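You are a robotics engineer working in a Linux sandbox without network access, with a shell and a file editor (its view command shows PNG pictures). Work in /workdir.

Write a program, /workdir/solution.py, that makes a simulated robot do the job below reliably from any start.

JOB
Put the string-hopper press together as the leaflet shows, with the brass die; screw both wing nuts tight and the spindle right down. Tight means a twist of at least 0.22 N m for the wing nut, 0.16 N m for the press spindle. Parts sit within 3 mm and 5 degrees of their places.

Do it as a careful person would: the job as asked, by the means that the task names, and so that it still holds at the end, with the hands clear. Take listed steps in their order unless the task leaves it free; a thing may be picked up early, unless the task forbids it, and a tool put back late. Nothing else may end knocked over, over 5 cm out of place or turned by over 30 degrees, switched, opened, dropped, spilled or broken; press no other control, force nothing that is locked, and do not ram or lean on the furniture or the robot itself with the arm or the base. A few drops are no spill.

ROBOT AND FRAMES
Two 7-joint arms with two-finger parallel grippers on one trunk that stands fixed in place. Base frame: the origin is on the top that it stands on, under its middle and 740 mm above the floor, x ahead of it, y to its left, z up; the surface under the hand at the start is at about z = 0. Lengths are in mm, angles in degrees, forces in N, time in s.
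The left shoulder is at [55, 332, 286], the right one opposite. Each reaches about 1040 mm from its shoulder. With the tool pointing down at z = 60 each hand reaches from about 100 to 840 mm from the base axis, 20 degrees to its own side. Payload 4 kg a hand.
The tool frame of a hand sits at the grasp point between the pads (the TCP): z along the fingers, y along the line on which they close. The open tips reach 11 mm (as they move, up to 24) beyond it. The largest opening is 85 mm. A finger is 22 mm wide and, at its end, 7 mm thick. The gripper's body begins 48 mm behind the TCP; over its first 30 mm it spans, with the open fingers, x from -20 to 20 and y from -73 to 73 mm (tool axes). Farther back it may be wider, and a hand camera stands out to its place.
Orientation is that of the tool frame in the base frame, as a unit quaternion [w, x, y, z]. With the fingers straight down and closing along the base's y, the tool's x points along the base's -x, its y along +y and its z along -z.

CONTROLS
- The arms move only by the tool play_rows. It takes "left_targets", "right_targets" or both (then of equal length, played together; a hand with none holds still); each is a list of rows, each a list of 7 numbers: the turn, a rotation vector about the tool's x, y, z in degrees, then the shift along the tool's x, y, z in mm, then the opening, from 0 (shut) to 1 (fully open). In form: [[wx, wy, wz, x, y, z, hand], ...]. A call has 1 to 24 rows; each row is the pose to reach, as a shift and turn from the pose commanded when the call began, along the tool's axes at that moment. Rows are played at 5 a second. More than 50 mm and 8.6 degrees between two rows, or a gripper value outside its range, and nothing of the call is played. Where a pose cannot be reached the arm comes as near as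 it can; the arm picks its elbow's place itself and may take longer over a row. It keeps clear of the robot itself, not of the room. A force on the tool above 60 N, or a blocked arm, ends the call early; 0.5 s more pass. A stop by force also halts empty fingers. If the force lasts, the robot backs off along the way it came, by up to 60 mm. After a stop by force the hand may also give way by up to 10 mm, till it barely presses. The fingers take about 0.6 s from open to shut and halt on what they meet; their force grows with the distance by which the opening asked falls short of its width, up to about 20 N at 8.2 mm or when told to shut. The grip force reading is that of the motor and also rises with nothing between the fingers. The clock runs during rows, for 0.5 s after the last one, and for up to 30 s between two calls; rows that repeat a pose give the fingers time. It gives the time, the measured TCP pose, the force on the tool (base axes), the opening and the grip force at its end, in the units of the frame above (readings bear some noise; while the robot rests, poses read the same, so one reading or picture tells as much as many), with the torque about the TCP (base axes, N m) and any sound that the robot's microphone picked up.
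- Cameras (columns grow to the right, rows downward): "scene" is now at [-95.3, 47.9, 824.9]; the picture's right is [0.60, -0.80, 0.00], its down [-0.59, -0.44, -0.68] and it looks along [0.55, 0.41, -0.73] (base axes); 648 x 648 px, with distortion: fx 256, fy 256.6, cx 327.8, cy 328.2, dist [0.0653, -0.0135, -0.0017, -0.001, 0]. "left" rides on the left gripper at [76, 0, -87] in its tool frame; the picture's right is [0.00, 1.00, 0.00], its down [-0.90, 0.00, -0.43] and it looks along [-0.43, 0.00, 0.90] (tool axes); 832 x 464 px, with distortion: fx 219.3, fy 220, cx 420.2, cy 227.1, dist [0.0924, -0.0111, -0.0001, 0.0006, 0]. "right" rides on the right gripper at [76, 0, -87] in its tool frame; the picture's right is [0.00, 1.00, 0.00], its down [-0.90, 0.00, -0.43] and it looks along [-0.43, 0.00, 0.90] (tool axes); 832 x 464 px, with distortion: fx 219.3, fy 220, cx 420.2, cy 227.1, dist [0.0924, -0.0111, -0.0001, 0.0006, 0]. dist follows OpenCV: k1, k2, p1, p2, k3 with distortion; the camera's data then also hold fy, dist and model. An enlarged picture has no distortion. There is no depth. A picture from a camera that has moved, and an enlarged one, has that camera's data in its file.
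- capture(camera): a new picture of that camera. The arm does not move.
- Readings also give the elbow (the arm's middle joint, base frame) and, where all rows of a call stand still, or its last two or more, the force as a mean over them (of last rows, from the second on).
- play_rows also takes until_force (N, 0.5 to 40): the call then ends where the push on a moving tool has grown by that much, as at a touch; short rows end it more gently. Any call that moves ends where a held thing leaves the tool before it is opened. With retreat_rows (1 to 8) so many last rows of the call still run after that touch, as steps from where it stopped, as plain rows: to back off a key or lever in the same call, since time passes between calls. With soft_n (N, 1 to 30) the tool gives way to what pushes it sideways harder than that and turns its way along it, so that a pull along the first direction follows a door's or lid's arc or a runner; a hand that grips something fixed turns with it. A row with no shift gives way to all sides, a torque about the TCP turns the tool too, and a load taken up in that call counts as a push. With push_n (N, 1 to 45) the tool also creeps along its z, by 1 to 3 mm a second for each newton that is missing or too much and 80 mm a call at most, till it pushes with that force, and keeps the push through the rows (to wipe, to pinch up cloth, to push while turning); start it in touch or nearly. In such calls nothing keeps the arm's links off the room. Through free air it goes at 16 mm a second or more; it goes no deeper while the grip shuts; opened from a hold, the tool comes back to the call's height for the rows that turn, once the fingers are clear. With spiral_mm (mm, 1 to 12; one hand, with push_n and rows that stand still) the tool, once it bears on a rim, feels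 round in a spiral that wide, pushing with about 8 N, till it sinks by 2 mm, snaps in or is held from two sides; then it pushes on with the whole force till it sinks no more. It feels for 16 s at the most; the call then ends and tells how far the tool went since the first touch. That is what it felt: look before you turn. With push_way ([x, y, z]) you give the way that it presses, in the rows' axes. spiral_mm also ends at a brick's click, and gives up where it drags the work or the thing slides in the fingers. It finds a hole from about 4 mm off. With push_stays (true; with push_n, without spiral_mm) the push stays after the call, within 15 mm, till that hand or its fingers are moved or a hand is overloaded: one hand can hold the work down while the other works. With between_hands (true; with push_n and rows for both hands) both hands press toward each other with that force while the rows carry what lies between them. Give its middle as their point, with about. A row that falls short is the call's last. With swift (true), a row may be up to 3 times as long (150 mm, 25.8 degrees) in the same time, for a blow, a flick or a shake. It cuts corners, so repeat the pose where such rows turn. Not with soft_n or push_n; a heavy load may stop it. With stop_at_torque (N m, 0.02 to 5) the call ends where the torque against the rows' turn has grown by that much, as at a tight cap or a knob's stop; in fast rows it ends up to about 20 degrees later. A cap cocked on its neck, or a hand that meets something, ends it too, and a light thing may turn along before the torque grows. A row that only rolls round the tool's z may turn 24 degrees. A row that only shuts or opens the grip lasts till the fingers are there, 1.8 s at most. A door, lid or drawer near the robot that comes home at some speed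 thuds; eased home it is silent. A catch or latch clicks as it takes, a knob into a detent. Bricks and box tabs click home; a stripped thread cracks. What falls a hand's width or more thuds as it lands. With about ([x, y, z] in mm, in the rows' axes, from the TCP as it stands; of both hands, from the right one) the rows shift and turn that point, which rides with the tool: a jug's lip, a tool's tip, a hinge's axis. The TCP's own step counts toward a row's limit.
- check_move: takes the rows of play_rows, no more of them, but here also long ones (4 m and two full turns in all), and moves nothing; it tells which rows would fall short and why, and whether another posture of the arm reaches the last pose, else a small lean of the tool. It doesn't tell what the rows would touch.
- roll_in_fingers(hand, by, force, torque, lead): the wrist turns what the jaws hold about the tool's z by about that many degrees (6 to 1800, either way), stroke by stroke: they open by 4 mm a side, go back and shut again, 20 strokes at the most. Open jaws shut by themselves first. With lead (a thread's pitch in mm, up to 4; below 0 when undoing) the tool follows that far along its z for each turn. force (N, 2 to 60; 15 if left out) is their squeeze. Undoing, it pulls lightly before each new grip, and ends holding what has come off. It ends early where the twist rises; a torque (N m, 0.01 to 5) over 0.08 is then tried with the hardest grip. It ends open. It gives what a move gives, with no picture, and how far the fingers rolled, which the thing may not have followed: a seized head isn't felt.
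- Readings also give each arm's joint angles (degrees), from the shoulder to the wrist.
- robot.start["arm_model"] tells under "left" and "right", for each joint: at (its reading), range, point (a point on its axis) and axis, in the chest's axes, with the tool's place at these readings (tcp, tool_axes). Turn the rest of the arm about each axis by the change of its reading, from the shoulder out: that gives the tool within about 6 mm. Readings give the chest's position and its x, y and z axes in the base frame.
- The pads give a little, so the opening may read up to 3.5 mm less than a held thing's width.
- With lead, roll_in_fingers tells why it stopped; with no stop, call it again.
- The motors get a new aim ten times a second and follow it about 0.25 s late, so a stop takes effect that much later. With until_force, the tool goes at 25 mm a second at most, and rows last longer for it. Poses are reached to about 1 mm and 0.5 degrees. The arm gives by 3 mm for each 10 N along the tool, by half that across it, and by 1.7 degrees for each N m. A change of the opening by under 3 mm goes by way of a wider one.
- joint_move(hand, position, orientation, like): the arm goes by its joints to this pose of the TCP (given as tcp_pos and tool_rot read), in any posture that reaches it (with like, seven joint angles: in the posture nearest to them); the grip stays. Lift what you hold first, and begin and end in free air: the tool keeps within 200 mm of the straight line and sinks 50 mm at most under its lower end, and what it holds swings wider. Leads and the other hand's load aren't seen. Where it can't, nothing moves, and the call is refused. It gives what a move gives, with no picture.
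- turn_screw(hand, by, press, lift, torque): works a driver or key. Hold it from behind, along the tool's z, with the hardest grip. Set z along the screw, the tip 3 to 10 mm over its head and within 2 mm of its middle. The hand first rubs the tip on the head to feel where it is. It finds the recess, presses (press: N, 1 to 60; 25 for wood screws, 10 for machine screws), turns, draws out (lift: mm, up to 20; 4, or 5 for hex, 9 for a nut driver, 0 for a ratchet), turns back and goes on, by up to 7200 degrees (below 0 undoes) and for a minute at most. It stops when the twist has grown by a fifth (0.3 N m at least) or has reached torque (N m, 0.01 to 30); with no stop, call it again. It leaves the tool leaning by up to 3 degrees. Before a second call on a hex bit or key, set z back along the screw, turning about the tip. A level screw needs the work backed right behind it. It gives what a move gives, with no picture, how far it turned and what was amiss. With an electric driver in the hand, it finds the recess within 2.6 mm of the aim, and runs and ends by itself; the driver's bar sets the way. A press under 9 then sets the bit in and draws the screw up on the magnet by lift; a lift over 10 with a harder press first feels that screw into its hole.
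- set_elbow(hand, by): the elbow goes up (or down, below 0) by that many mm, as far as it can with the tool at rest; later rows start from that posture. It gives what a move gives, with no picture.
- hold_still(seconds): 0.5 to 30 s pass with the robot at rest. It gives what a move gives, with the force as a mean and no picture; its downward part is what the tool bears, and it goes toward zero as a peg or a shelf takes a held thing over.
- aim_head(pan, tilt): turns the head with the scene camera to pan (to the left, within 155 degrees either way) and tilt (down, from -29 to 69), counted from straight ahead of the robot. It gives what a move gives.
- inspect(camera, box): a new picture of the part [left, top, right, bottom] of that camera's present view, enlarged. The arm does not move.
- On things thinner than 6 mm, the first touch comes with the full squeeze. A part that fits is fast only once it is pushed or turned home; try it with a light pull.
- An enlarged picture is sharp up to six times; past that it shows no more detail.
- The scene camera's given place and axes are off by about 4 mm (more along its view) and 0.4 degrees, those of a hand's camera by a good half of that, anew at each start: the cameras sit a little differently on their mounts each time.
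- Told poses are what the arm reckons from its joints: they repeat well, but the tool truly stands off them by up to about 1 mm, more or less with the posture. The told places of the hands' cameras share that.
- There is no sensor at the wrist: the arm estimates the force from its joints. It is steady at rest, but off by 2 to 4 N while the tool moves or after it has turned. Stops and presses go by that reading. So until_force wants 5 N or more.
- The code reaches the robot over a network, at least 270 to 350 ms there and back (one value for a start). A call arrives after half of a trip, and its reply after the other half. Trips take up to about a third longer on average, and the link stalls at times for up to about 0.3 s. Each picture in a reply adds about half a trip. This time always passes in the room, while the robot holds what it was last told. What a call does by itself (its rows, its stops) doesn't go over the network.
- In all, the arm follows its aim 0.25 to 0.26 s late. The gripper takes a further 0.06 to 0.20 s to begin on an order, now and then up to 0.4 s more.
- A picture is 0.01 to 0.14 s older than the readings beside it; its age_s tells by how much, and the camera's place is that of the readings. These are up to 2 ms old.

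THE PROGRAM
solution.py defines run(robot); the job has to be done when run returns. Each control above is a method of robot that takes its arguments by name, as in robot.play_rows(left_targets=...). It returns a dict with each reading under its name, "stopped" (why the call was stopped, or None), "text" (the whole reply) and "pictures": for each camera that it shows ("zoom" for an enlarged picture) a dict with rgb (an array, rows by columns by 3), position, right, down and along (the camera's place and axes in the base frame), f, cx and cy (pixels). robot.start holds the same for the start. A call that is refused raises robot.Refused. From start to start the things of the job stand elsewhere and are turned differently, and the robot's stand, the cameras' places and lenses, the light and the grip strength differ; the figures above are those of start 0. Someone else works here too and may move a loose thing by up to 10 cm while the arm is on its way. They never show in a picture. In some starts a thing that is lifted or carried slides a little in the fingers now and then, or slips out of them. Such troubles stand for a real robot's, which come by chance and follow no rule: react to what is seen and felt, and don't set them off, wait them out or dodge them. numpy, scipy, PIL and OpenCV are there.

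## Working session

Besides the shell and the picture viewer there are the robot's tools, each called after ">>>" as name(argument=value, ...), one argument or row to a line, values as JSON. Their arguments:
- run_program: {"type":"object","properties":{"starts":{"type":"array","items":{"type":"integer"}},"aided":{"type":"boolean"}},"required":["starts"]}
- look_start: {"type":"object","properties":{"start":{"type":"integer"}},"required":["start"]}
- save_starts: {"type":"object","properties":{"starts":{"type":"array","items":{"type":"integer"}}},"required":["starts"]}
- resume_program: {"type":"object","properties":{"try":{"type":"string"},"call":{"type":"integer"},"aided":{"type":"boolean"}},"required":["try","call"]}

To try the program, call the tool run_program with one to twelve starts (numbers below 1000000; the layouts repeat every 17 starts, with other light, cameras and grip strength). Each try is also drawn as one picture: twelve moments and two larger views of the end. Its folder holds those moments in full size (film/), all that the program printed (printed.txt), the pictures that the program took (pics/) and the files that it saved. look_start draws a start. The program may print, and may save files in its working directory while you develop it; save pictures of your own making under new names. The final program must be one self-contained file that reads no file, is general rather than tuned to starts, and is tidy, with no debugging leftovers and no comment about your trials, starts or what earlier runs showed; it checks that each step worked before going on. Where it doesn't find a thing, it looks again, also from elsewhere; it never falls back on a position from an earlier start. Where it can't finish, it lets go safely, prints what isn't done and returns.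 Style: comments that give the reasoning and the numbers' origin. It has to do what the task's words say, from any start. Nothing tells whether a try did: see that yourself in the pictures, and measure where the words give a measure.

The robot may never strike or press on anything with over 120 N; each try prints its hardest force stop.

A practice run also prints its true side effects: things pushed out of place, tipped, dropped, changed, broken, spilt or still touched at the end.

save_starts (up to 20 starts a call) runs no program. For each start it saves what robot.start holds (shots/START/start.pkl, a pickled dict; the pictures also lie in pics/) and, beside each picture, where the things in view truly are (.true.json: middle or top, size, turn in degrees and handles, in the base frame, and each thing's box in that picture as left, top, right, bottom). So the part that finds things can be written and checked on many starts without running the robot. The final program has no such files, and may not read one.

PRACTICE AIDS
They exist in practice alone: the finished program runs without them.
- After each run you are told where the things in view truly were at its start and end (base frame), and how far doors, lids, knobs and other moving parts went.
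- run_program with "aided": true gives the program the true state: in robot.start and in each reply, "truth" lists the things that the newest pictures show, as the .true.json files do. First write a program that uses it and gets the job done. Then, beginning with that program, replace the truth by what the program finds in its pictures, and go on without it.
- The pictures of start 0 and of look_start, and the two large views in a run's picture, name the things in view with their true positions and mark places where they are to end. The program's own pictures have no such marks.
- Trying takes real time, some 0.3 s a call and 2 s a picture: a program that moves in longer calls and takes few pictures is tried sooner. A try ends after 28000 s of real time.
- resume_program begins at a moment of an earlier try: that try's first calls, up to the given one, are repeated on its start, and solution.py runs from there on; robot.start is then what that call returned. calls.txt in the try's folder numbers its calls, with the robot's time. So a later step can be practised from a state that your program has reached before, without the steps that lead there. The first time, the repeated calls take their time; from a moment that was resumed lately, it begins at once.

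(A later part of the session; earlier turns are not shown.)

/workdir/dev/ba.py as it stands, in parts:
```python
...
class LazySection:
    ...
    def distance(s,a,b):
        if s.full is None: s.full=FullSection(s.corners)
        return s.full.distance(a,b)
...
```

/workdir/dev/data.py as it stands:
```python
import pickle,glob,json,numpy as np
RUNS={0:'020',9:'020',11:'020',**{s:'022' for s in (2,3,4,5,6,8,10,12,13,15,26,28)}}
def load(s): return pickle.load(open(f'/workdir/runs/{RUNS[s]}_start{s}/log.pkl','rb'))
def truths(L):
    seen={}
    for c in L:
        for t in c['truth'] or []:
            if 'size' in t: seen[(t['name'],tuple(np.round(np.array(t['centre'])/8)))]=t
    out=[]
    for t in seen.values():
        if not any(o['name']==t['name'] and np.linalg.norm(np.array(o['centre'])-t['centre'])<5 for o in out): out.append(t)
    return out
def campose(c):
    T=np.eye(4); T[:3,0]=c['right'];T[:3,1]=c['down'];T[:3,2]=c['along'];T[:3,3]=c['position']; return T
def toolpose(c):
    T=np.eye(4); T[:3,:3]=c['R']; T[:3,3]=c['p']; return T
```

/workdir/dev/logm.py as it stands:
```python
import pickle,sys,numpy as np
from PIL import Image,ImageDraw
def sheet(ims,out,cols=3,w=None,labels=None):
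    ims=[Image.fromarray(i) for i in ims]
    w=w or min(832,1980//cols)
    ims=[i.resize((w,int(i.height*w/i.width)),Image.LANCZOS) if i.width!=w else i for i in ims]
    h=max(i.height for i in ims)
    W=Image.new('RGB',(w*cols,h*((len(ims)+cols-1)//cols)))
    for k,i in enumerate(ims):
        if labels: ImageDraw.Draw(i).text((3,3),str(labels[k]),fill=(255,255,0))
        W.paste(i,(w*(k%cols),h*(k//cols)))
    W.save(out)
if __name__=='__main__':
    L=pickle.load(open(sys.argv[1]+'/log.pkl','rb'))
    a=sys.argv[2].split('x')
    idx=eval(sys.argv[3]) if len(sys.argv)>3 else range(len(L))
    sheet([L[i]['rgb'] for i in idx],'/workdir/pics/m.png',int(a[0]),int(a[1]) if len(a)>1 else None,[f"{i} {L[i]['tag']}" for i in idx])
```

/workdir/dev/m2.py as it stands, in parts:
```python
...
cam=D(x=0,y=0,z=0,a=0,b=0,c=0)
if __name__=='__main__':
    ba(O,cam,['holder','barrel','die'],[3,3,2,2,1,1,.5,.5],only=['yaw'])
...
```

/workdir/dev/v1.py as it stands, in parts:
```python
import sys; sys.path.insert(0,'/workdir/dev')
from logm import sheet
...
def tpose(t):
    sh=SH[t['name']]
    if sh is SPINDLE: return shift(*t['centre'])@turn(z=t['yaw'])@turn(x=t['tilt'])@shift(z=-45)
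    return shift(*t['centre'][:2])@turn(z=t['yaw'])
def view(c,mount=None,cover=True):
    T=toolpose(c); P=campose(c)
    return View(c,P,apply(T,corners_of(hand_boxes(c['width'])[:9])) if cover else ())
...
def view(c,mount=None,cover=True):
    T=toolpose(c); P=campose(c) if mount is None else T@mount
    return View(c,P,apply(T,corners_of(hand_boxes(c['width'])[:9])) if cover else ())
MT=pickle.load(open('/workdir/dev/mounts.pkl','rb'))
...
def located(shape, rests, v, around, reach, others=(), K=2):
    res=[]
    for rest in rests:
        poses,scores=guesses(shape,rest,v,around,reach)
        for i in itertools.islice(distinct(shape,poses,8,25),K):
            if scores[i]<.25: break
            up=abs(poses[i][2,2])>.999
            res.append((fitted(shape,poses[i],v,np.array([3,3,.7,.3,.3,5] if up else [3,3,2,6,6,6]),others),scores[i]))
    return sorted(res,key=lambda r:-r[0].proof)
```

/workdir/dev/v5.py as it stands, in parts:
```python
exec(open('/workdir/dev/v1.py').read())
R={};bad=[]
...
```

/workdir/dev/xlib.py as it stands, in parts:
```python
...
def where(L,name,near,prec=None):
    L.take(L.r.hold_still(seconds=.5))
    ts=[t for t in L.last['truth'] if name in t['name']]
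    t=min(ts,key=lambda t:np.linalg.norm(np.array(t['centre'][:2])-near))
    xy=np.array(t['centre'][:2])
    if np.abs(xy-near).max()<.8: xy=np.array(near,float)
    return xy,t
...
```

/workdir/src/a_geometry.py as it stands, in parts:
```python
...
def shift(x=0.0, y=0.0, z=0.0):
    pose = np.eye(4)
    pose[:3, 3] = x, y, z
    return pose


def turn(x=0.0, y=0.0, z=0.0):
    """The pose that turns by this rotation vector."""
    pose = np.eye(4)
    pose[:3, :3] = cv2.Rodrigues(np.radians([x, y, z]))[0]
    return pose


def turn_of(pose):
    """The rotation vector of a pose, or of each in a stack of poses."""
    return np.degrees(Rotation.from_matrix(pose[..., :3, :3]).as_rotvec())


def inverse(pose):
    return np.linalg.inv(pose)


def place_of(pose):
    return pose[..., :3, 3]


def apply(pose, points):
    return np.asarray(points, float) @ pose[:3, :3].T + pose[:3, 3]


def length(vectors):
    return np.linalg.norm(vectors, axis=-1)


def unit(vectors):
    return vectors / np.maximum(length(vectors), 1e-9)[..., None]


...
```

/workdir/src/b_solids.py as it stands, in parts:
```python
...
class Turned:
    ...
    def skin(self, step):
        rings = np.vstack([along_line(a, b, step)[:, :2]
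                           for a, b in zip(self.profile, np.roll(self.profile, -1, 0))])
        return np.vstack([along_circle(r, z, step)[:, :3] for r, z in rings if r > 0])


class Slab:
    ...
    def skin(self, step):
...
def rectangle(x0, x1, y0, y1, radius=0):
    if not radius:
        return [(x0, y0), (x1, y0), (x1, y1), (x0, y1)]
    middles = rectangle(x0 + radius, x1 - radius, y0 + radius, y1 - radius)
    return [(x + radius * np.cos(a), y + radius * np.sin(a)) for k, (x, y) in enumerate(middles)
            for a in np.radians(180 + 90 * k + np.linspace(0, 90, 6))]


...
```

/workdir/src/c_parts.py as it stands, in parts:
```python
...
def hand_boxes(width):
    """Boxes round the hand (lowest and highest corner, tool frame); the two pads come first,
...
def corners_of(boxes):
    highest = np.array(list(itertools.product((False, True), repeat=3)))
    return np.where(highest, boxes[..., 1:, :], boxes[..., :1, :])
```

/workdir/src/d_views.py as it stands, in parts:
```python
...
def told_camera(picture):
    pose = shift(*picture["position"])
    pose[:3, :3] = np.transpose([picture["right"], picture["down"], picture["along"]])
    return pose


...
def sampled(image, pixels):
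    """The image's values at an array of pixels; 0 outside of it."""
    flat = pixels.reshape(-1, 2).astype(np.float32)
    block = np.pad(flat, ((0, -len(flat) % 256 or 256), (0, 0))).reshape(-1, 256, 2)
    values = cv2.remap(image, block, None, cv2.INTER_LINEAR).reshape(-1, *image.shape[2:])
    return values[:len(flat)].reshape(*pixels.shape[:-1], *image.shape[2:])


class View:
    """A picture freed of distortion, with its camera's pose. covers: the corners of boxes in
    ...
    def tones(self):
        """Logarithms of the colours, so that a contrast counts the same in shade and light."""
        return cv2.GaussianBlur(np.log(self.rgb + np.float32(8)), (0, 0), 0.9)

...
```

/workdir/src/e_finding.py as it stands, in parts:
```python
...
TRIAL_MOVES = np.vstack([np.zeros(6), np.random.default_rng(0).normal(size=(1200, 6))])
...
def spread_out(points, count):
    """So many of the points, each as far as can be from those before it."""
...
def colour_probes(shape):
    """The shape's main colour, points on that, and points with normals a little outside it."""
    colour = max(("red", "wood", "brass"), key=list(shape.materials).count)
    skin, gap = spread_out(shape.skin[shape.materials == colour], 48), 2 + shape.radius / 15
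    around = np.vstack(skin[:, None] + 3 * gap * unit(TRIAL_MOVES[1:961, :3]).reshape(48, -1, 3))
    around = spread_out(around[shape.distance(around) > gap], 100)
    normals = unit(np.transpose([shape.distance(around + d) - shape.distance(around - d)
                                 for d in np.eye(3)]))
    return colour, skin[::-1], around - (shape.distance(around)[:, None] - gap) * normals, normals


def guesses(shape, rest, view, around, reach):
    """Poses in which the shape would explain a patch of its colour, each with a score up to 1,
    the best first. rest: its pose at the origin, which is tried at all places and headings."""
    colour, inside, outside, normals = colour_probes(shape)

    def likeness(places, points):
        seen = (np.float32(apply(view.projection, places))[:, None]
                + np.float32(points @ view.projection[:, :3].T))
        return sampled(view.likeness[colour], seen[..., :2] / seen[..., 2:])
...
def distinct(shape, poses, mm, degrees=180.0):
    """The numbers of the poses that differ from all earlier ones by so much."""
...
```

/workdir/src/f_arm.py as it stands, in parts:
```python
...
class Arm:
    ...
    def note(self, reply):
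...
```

View /workdir/pics/m.png

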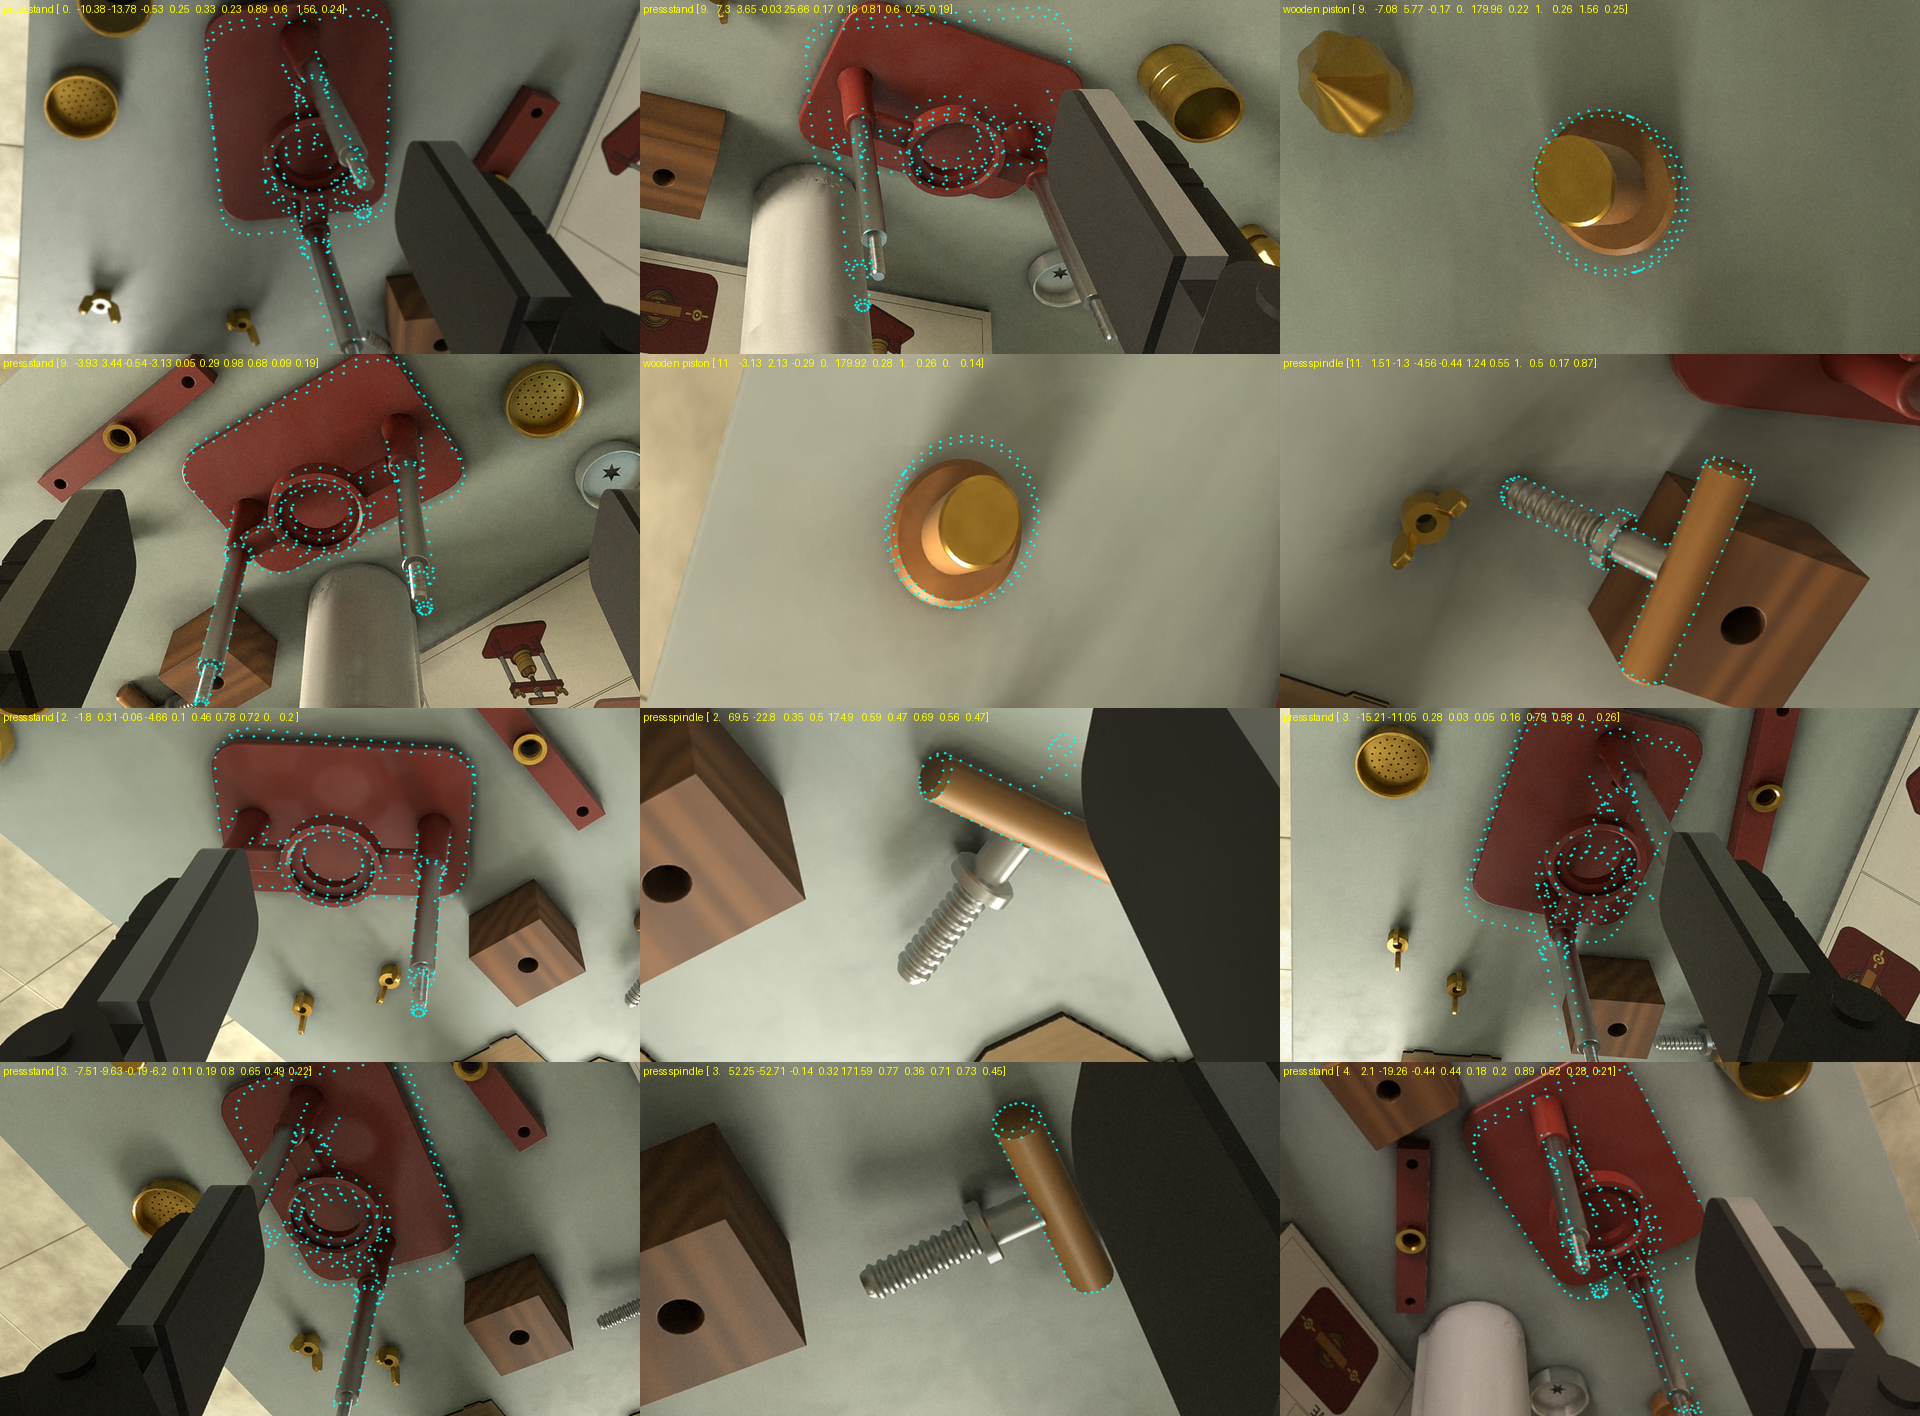

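```bash
cd /workdir && python3 - <<'E'
s=open('src/e_finding.py').read()
old=s[s.index("    skin, gap = spread_out"):s.index("def guesses")]
new='''    skin, normals = shape.skin[shape.materials == colour], spread_out(unit(TRIAL_MOVES[1:, :3]), 80)
    outside = skin[(skin @ normals.T).argmax(0)] + (2 + shape.radius / 15) * normals
    return colour, spread_out(skin, 48)[::-1], outside, normals


'''
s=s.replace(old,new).replace("points with normals a little outside it","points with normals just outside its hull")
open('src/e_finding.py','w').write(s)
s=open('dev/v1.py').read()
s=s.replace("distinct(shape,poses,8,25)","distinct(shape,poses,99,20)").replace("np.array([3,3,.7,.3,.3,5] if up else [3,3,2,6,6,6])","np.array([d,d,.7,.3,.3,5] if up else [d,d,2,6,6,6])").replace("    res=[]\n","    res=[]; d=2+shape.radius/30\n").replace("<.25","<.2")
s=s.replace("import sys;","import os; os.environ['OPENBLAS_NUM_THREADS']='1'\nimport sys;")
open('dev/v1.py','w').write(s)
E
time python3 dev/v5.py
```

```text
press stand 30 30
   rms [2.81 1.19 0.48 2.13 0.19] match [0.13 0.51 0.58 0.64] colour [0.72 0.74 0.8 ] rival [0.   1.14] t 0.21
brass die 27 27
   rms [1.05 1.02 0.52 0.   0.18] match [0.76 0.76 0.81 0.92] colour [0.6  0.84 0.91] rival [0.52 0.64] t 0.25
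press barrel 27 27
   rms [1.12 0.92 0.41 0.   0.23] match [0.71 0.76 0.81 0.88] colour [0.42 0.58 0.82] rival [0.73 0.82] t 0.22
wooden piston 30 30
   rms [ 3.05  2.62  3.44  0.   19.01] match [0.19 0.65 0.73 0.82] colour [0.23 0.43 0.66] rival [0.01 1.46] t 0.2
star die 23 0
wing nut 60 60
   rms [ 1.31  1.15  0.51  3.21 11.52] match [0.22 0.7  0.73 0.79] colour [0.61 0.78 0.9 ] rival [0.   4.77] t 0.47
press spindle 30 25
   rms [1.17 1.39 1.69 0.45 1.1 ] match [0.45 0.56 0.63 0.73] colour [0.58 0.69 0.8 ] rival [0.53 0.94] t 0.63
press bridge 30 30
   rms [ 1.03  1.34  0.65  0.24 32.81] match [0.65 0.69 0.75 0.85] colour [0.64 0.67 0.78] rival [0.59 0.93] t 0.44
6
real	1m25.580s
user	1m25.028s
sys	0m0.412s
```

View /workdir/pics/m.png

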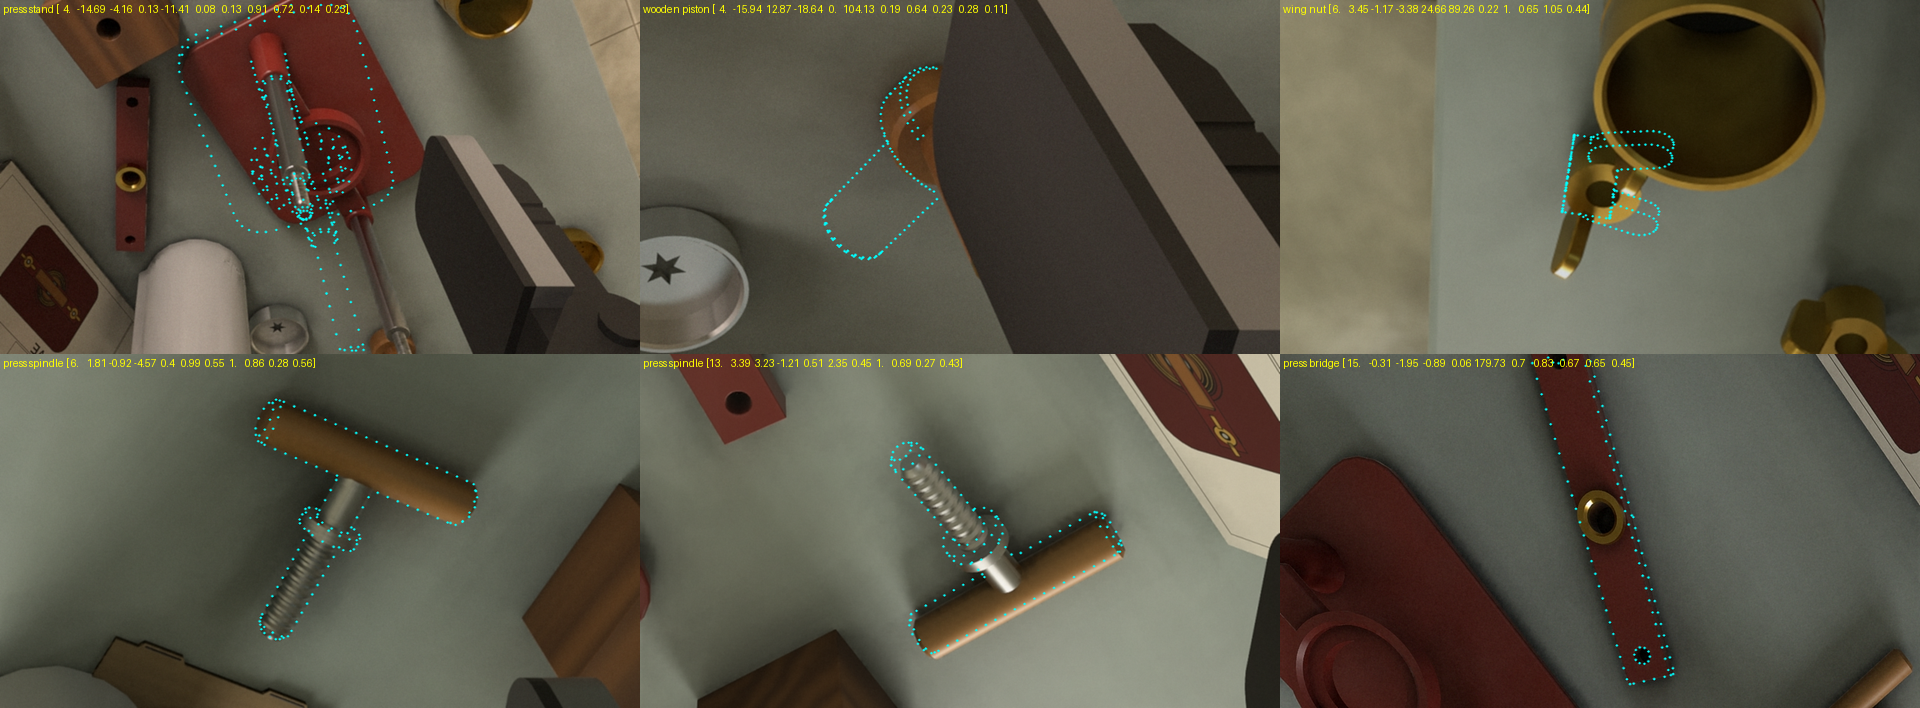

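```bash
cd /workdir && cat > dev/v3.py <<'E'
exec(open('/workdir/dev/v1.py').read())
import time
def edge_points(view, others):
    """Where the view's edges are in space, from their shift in views taken a little aside."""
    grey, *other_greys = (v.tones().mean(2) for v in (view, *others))
    slopes = (np.int16(125 * cv2.Sobel(grey, -1, *order)) for order in ((1, 0), (0, 1)))
    edges = cv2.Canny(*slopes, 800 * FAINT_EDGE, 1400 * FAINT_EDGE, L2gradient=True)
    pixels = np.float32(np.argwhere(edges & view.usable)[:, ::-1])
    pixels = pixels[(view.rays(pixels)[:, 2] < -0.45) & (pixels.sum(1) % 2 == 0)]
    rays = view.rays(pixels) / -view.rays(pixels)[:, 2:]
    patch = np.float32([*itertools.product((-2, 0, 2), repeat=2), *itertools.product((-1, 1), repeat=2)])

    def pattern(image, middles):
        values = sampled(image, np.float32(middles) + patch[:, None])
        return values - values.mean(0)

    mine = pattern(grey, pixels)
    nearness = np.linspace(1 / 3000, 1 / 140, 90)
    misfit, in_sight = np.zeros((2, len(nearness), len(pixels)), np.float32)
    for (k, near), (other, other_grey) in itertools.product(enumerate(nearness), zip(others, other_greys)):
        there = other.pixels(view.eye + rays / near)
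        theirs, shown = pattern(other_grey, there), sampled(other.usable, there) == 255
        in_sight[k] += shown
        misfit[k] += np.where(shown, np.sum((mine - theirs) ** 2, 0) / np.sum(mine ** 2 + theirs ** 2, 0), 0.1) / len(others)
    best, each = misfit[1:-1].argmin(0) + 1, np.arange(len(pixels))
    before, least, after = (misfit[best + d, each] for d in (-1, 0, 1))
    rival = np.where(np.abs(np.arange(len(nearness))[:, None] - best) > 3, misfit, 9).min(0)
    sure = (in_sight[best, each] == len(others)) & (least < 0.1) & (rival > 2 * least + 0.02)
    best = best + 0.5 * (before - after) / np.maximum(before + after - 2 * least, 1e-6)
    points = (view.eye + rays / np.interp(best, range(len(nearness)), nearness)[:, None])[sure]
    return points
if __name__=='__main__':
  ims=[]
  for s in (13,4,9,11):
    L=load(s); P=[];t0=time.time()
    for k in range(4):
        vs=[view(c,MT[s]) for c in L if c['stop']==k and c['tag'].startswith('wide')]
        P.append(edge_points(vs[0],vs[1:]))
    P=np.vstack(P); print(s,len(P),(P[:,2]>8).sum(),time.time()-t0)
    P=P[P[:,2]>8]; P=P[KDTree(P).query(P,5)[0][:,-1]<12]
    st=[t for t in truths(L) if t['name']=='press stand'][0]['centre']
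    im=np.full((950,950,3),255,np.uint8); px=lambda p:(int(475+(p[0]-st[0])),int(475-(p[1]-st[1])))
    for p in P[np.argsort(P[:,2])]:
        if p[2]<-15: continue
        c=(200,200,200) if p[2]<12 else cv2.applyColorMap(np.uint8([[255*(min(p[2],270)/270)**.5]]),cv2.COLORMAP_JET)[0,0,::-1].tolist()
        cv2.circle(im,px(p),1,c,-1)
    for t in truths(L):
        q=apply(shift(*t['centre'])@turn(z=t['yaw']),[(*c,0) for c in rectangle(-t['size'][0]/2,t['size'][0]/2,-t['size'][1]/2,t['size'][1]/2)])
        cv2.polylines(im,[np.int32([px(p) for p in q])],True,(0,0,0))
    ims.append(im)
  sheet(ims,'/workdir/pics/m.png',2,950)
E
python3 dev/v3.py
```

```text
13 16824 13424 1.8237600326538086
4 15120 9944 1.5438110828399658
9 11505 6393 2.257821559906006
11 16905 11447 1.6606183052062988
```

View /workdir/pics/m.png

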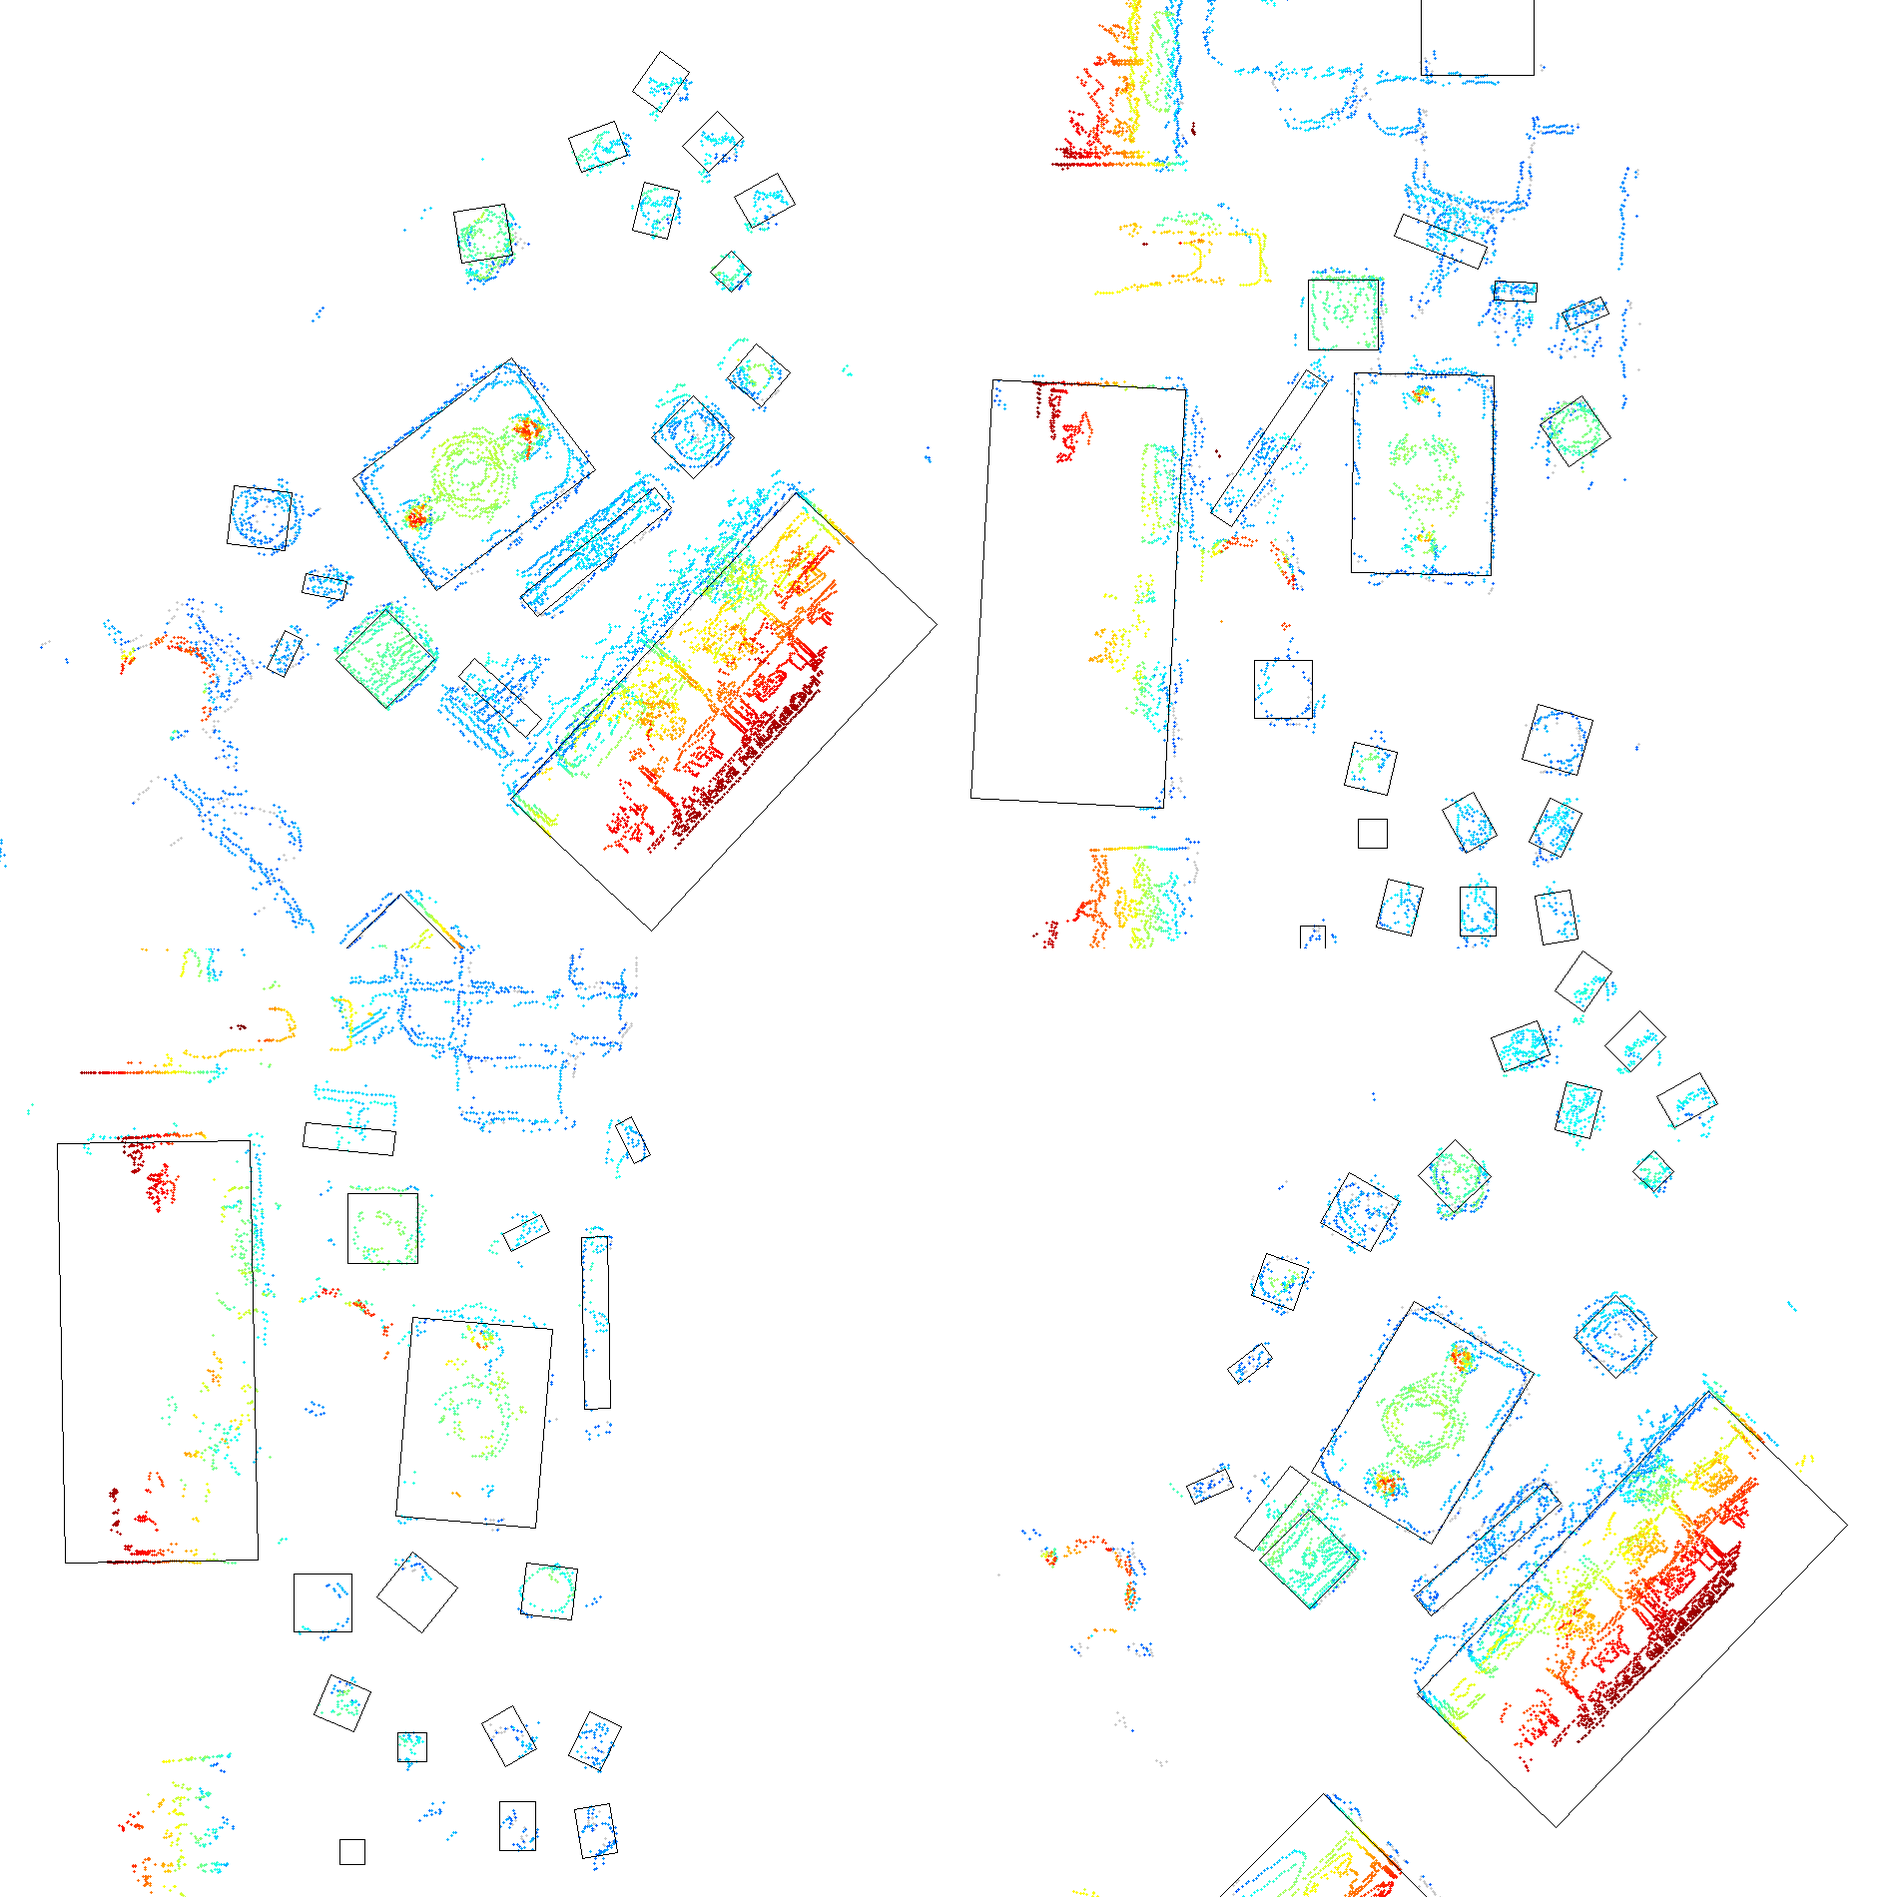

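```bash
cd /workdir && cat > dev/v7.py <<'E'
__name__='x'
exec(open('/workdir/dev/v3.py').read())
for s in (13,4,9,11,0,2):
    L=load(s); st=[tpose(t) for t in truths(L) if t['name']=='press stand'][0]
    M0=inverse(toolpose(L[1]))@campose(L[1])
    if s==13: print(L[0]['right'],L[0]['position'],L[0]['p'],repr(L[0]['right'][0]),Rotation.from_matrix(L[0]['R']).as_quat().tolist())
    for k in range(4):
        cs=[c for c in L if c['stop']==k and c['tag'].startswith('wide')]
        out=[]
        for c in cs:
            D=inverse(M0)@inverse(toolpose(c))@campose(c); out+=[*place_of(D),*turn_of(D)]
        res=[]
        for mode in 'abc':
            vs=[]
            for c in cs:
                T=toolpose(c); P=T@MT[s]; Q=campose(c)@inverse(M0)@MT[s]
                if mode=='b': P=Q
                if mode=='c': P[:3,:3]=Q[:3,:3]
                vs.append(View(c,P,apply(T,corners_of(hand_boxes(c['width'])[:9]))))
            P=edge_points(vs[0],vs[1:]); e=vs[0].eye
            P=P[length(P[:,:2]-st[:2,3])<130]
            sc=np.linspace(.9,1.1,81)
            v=[np.exp(-.5*(STAND.distance(apply(inverse(st),e+(P-e)*q))/3)**2).mean() for q in sc]
            res.append(100*(sc[np.argmax(v)]-1))
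        print(s,k,np.array(out),np.array(res),[c['age_s'] for c in cs])
E
python3 dev/v7.py
```

```text
[ 0.72 -0.69 -0.  ] [493.5 786.8 446.7] [441.7 731.  359.7] np.float64(0.7229) [0.9199687215951895, 0.3919866726796895, -0.001999932003467803, 0.0]
13 0 [-0.07 -0.2   0.24 -0.03 -0.01  0.04  1.22 -0.11  1.09 -0.04  0.06  0.42  0.59 -0.46  0.74 -0.17 -0.04  0.12] [4.   0.25 1.75] [0.04, 0.042, 0.025]
13 1 [ 0.92 -0.91  0.47 -0.13 -0.03  0.19  0.32 -0.4   0.36 -0.14  0.21  0.25  1.5  -1.31  0.33 -0.26 -0.22  0.22] [ 3.75  0.25 -0.25] [0.047, 0.029, 0.025]
13 2 [ 0.25  0.26  0.78 -0.01 -0.03  0.22  0.3   0.94 -0.11 -0.02  0.11  0.37  1.07 -0.3   0.69 -0.18 -0.11  0.23] [ 2.5  0.5 -1. ] [0.042, 0.033, 0.039]
13 3 [ 0.69  0.3   0.56 -0.05 -0.    0.23  0.64 -0.05  1.08 -0.09  0.08  0.29  0.85 -0.21  1.01 -0.19 -0.02  0.19] [ 1.5  -0.5  -1.25] [0.038, 0.041, 0.027]
4 0 [-0.31  0.06  0.03 -0.    0.05 -0.05 -0.38  0.11  0.67 -0.01  0.24 -0.1  -0.51 -0.05  0.48 -0.2   0.2  -0.26] [3.75 0.25 0.  ] [0.102, 0.099, 0.09]
4 1 [-0.55  0.89  0.76 -0.01  0.11 -0.15 -1.24  0.76  0.71  0.04  0.33 -0.11  0.15  0.1   0.51 -0.12  0.07 -0.26] [ 1.25  1.   -1.  ] [0.107, 0.092, 0.117]
4 2 [-2.45 -0.71 -0.2   0.2   0.31 -0.14 -2.06 -0.19 -0.81  0.19  0.2  -0.12 -0.91 -1.24 -0.43 -0.03  0.13 -0.27] [3.5  0.5  3.25] [0.11, 0.092, 0.117]
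4 3 [-0.36 -0.7   0.1   0.05  0.22 -0.15 -0.45 -0.54 -0.1   0.12  0.2  -0.19 -0.03 -0.89 -0.11  0.02  0.09 -0.2 ] [ 0.75  0.   -0.5 ] [0.096, 0.099, 0.09]
9 0 [-0.12  0.06  0.03  0.    0.03 -0.04 -1.06 -0.3   0.13 -0.06  0.34 -0.19 -0.21 -0.06  0.03 -0.11  0.07 -0.18] [ 4.75  0.   -1.5 ] [0.027, 0.038, 0.03]
9 1 [ 1.15  0.84 -0.13  0.2  -0.19 -0.08 -0.28  0.4  -0.05  0.04  0.36 -0.21  1.18 -0.5  -0.04 -0.18  0.04 -0.28] [ 7.75  0.75 -2.5 ] [0.021, 0.043, 0.035]
9 2 [-1.76  2.46  1.04  0.01  0.41 -0.26 -1.27  2.43  1.14  0.06  0.11 -0.15 -0.87  2.02  0.7  -0.12 -0.08 -0.39] [4.25 0.   1.75] [0.032, 0.03, 0.045]
9 3 [-1.12  0.75  0.52  0.03  0.25 -0.21 -1.53  1.36  0.29  0.14  0.12 -0.24 -1.76  1.2   0.42  0.09  0.15 -0.18] [-1.75 -0.25  0.  ] [0.052, 0.049, 0.022]
11 0 [ 0.14 -0.22  0.12 -0.02 -0.03  0.03  0.42 -0.95 -0.22 -0.08 -0.08  0.16  0.48 -1.3   0.47 -0.36 -0.21  0.11] [2.5  0.75 0.  ] [0.03, 0.041, 0.032]
11 1 [ 0.79 -1.61  0.93 -0.27 -0.31  0.11 -0.07 -1.17  0.37 -0.09 -0.08  0.14  0.65 -1.32  0.28 -0.23 -0.35 -0.02] [ 0.5 -0.5 -0.5] [0.019, 0.02, 0.038]
11 2 [ 1.36 -1.03  0.55 -0.33 -0.16  0.16  0.84 -1.13  0.92 -0.32 -0.04  0.12  1.2  -0.8   0.34 -0.2  -0.13  0.19] [0.75 0.75 0.5 ] [0.05, 0.048, 0.042]
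11 3 [ 1.15 -0.79  0.35 -0.16 -0.15  0.22  1.01 -0.77  0.59 -0.16 -0.1   0.31  0.58 -0.48  0.7  -0.16 -0.13  0.15] [1.5  1.   1.25] [0.026, 0.048, 0.051]
0 0 [ 0.02 -0.17  0.03 -0.   -0.02  0.03  1.19 -0.48 -0.   -0.02 -0.26 -0.09  0.52 -0.45  0.53 -0.13 -0.21  0.05] [0.5  0.75 1.5 ] [0.034, 0.024, 0.046]
0 1 [ 1.03 -1.15  0.35 -0.16 -0.24  0.04  1.24 -1.05  0.06 -0.1  -0.1   0.15  0.93 -1.08 -0.13 -0.2  -0.35 -0.01] [ 2.75 -0.25  0.25] [0.023, 0.024, 0.049]
0 2 [ 0.9  -1.26 -1.19 -0.01 -0.06  0.05  0.73 -0.82  0.29 -0.14 -0.01  0.16  1.27 -1.65 -0.2  -0.35 -0.23 -0.06] [ 6.25  0.75 -0.25] [0.053, 0.05, 0.052]
0 3 [ 0.81 -0.14  0.18  0.13 -0.35  0.01  1.49 -0.85  0.6  -0.04 -0.14  0.09  1.61 -1.11  0.85 -0.16 -0.28  0.05] [5.   1.   0.25] [0.022, 0.03, 0.032]
2 0 [-0.15 -0.21  0.12 -0.02 -0.01  0.04  0.18  0.01 -0.21  0.14  0.03 -0.03 -0.   -0.95 -0.25 -0.03  0.   -0.05] [ 0.    0.75 -0.25] [0.079, 0.084, 0.084]
2 1 [-0.03 -0.79 -0.21 -0.04 -0.1  -0.08 -0.95 -0.11  0.21  0.11  0.09 -0.03 -0.02 -0.63 -0.51  0.03 -0.01 -0.12] [ 0.75  0.75 -0.75] [0.078, 0.087, 0.077]
2 2 [ 0.78 -0.65 -0.31  0.06 -0.13  0.42 -0.09 -0.3  -0.27  0.02  0.13 -0.03 -0.12 -0.83 -0.2  -0.21 -0.1  -0.14] [ 5.   -1.75 -2.  ] [0.077, 0.069, 0.069]
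2 3 [ 0.24 -0.68 -0.12  0.19  0.03 -0.16  0.96 -0.92  0.09  0.02  0.13  0.07 -0.42 -0.67 -0.25 -0.07  0.06 -0.07] [ 4.25 -1.    0.  ] [0.086, 0.071, 0.08]
```

```bash
cd /workdir && cat > dev/z1.py <<'E'
np.set_printoptions(precision=2,suppress=True,linewidth=200)
def run(robot):
    arm=Arm(robot,'left')
    M=inverse(arm.pose)@told_camera(robot.start['pictures']['left'])
    print('mount',place_of(M),turn_of(M))
    def d(a,b): D=inverse(a)@b; return np.r_[place_of(D),turn_of(D)]
    cmd=arm.pose
    def step(mv,n,rep=0):
        nonlocal cmd
        rows=[[*(np.array(mv)*(i+1)/n),1] for i in range(n)]; rows+=[rows[-1]]*rep
        r=arm.note(robot.play_rows(left_targets=[[float(x) for x in q] for q in rows])); cmd=cmd@shift(*mv[3:])@turn(*mv[:3])
        a=arm.pose
        c=robot.capture(camera='left'); b=told_camera(c['pictures']['left'])@inverse(M)
        arm.note(robot.hold_still(seconds=.5))
        print(mv,rep,'cmd>reply',d(cmd,a),'reply>pic',d(a,b),'pic>still',d(b,arm.pose))
        return c
    c=step([0,0,0,-100,0,0],3); print(list(c))
    for rep in (0,3):
      for mv in ([0,0,0,0,40,0],[0,0,0,0,-40,0],[0,0,0,0,0,80],[0,0,0,0,0,-80]): step(mv,1+(mv[5]!=0),rep)
    for mv in ([0,0,0,1,0,0],[0,0,0,0,1,0],[0,0,0,-1,0,0],[0,0,0,0,-1,0],[0,0,0,0,0,20],[0,0,0,0,0,-20]): step(mv,3)
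E
cat src/a_geometry.py src/d_views.py src/f_arm.py dev/z1.py > solution.py
```

```text
(no output)
```

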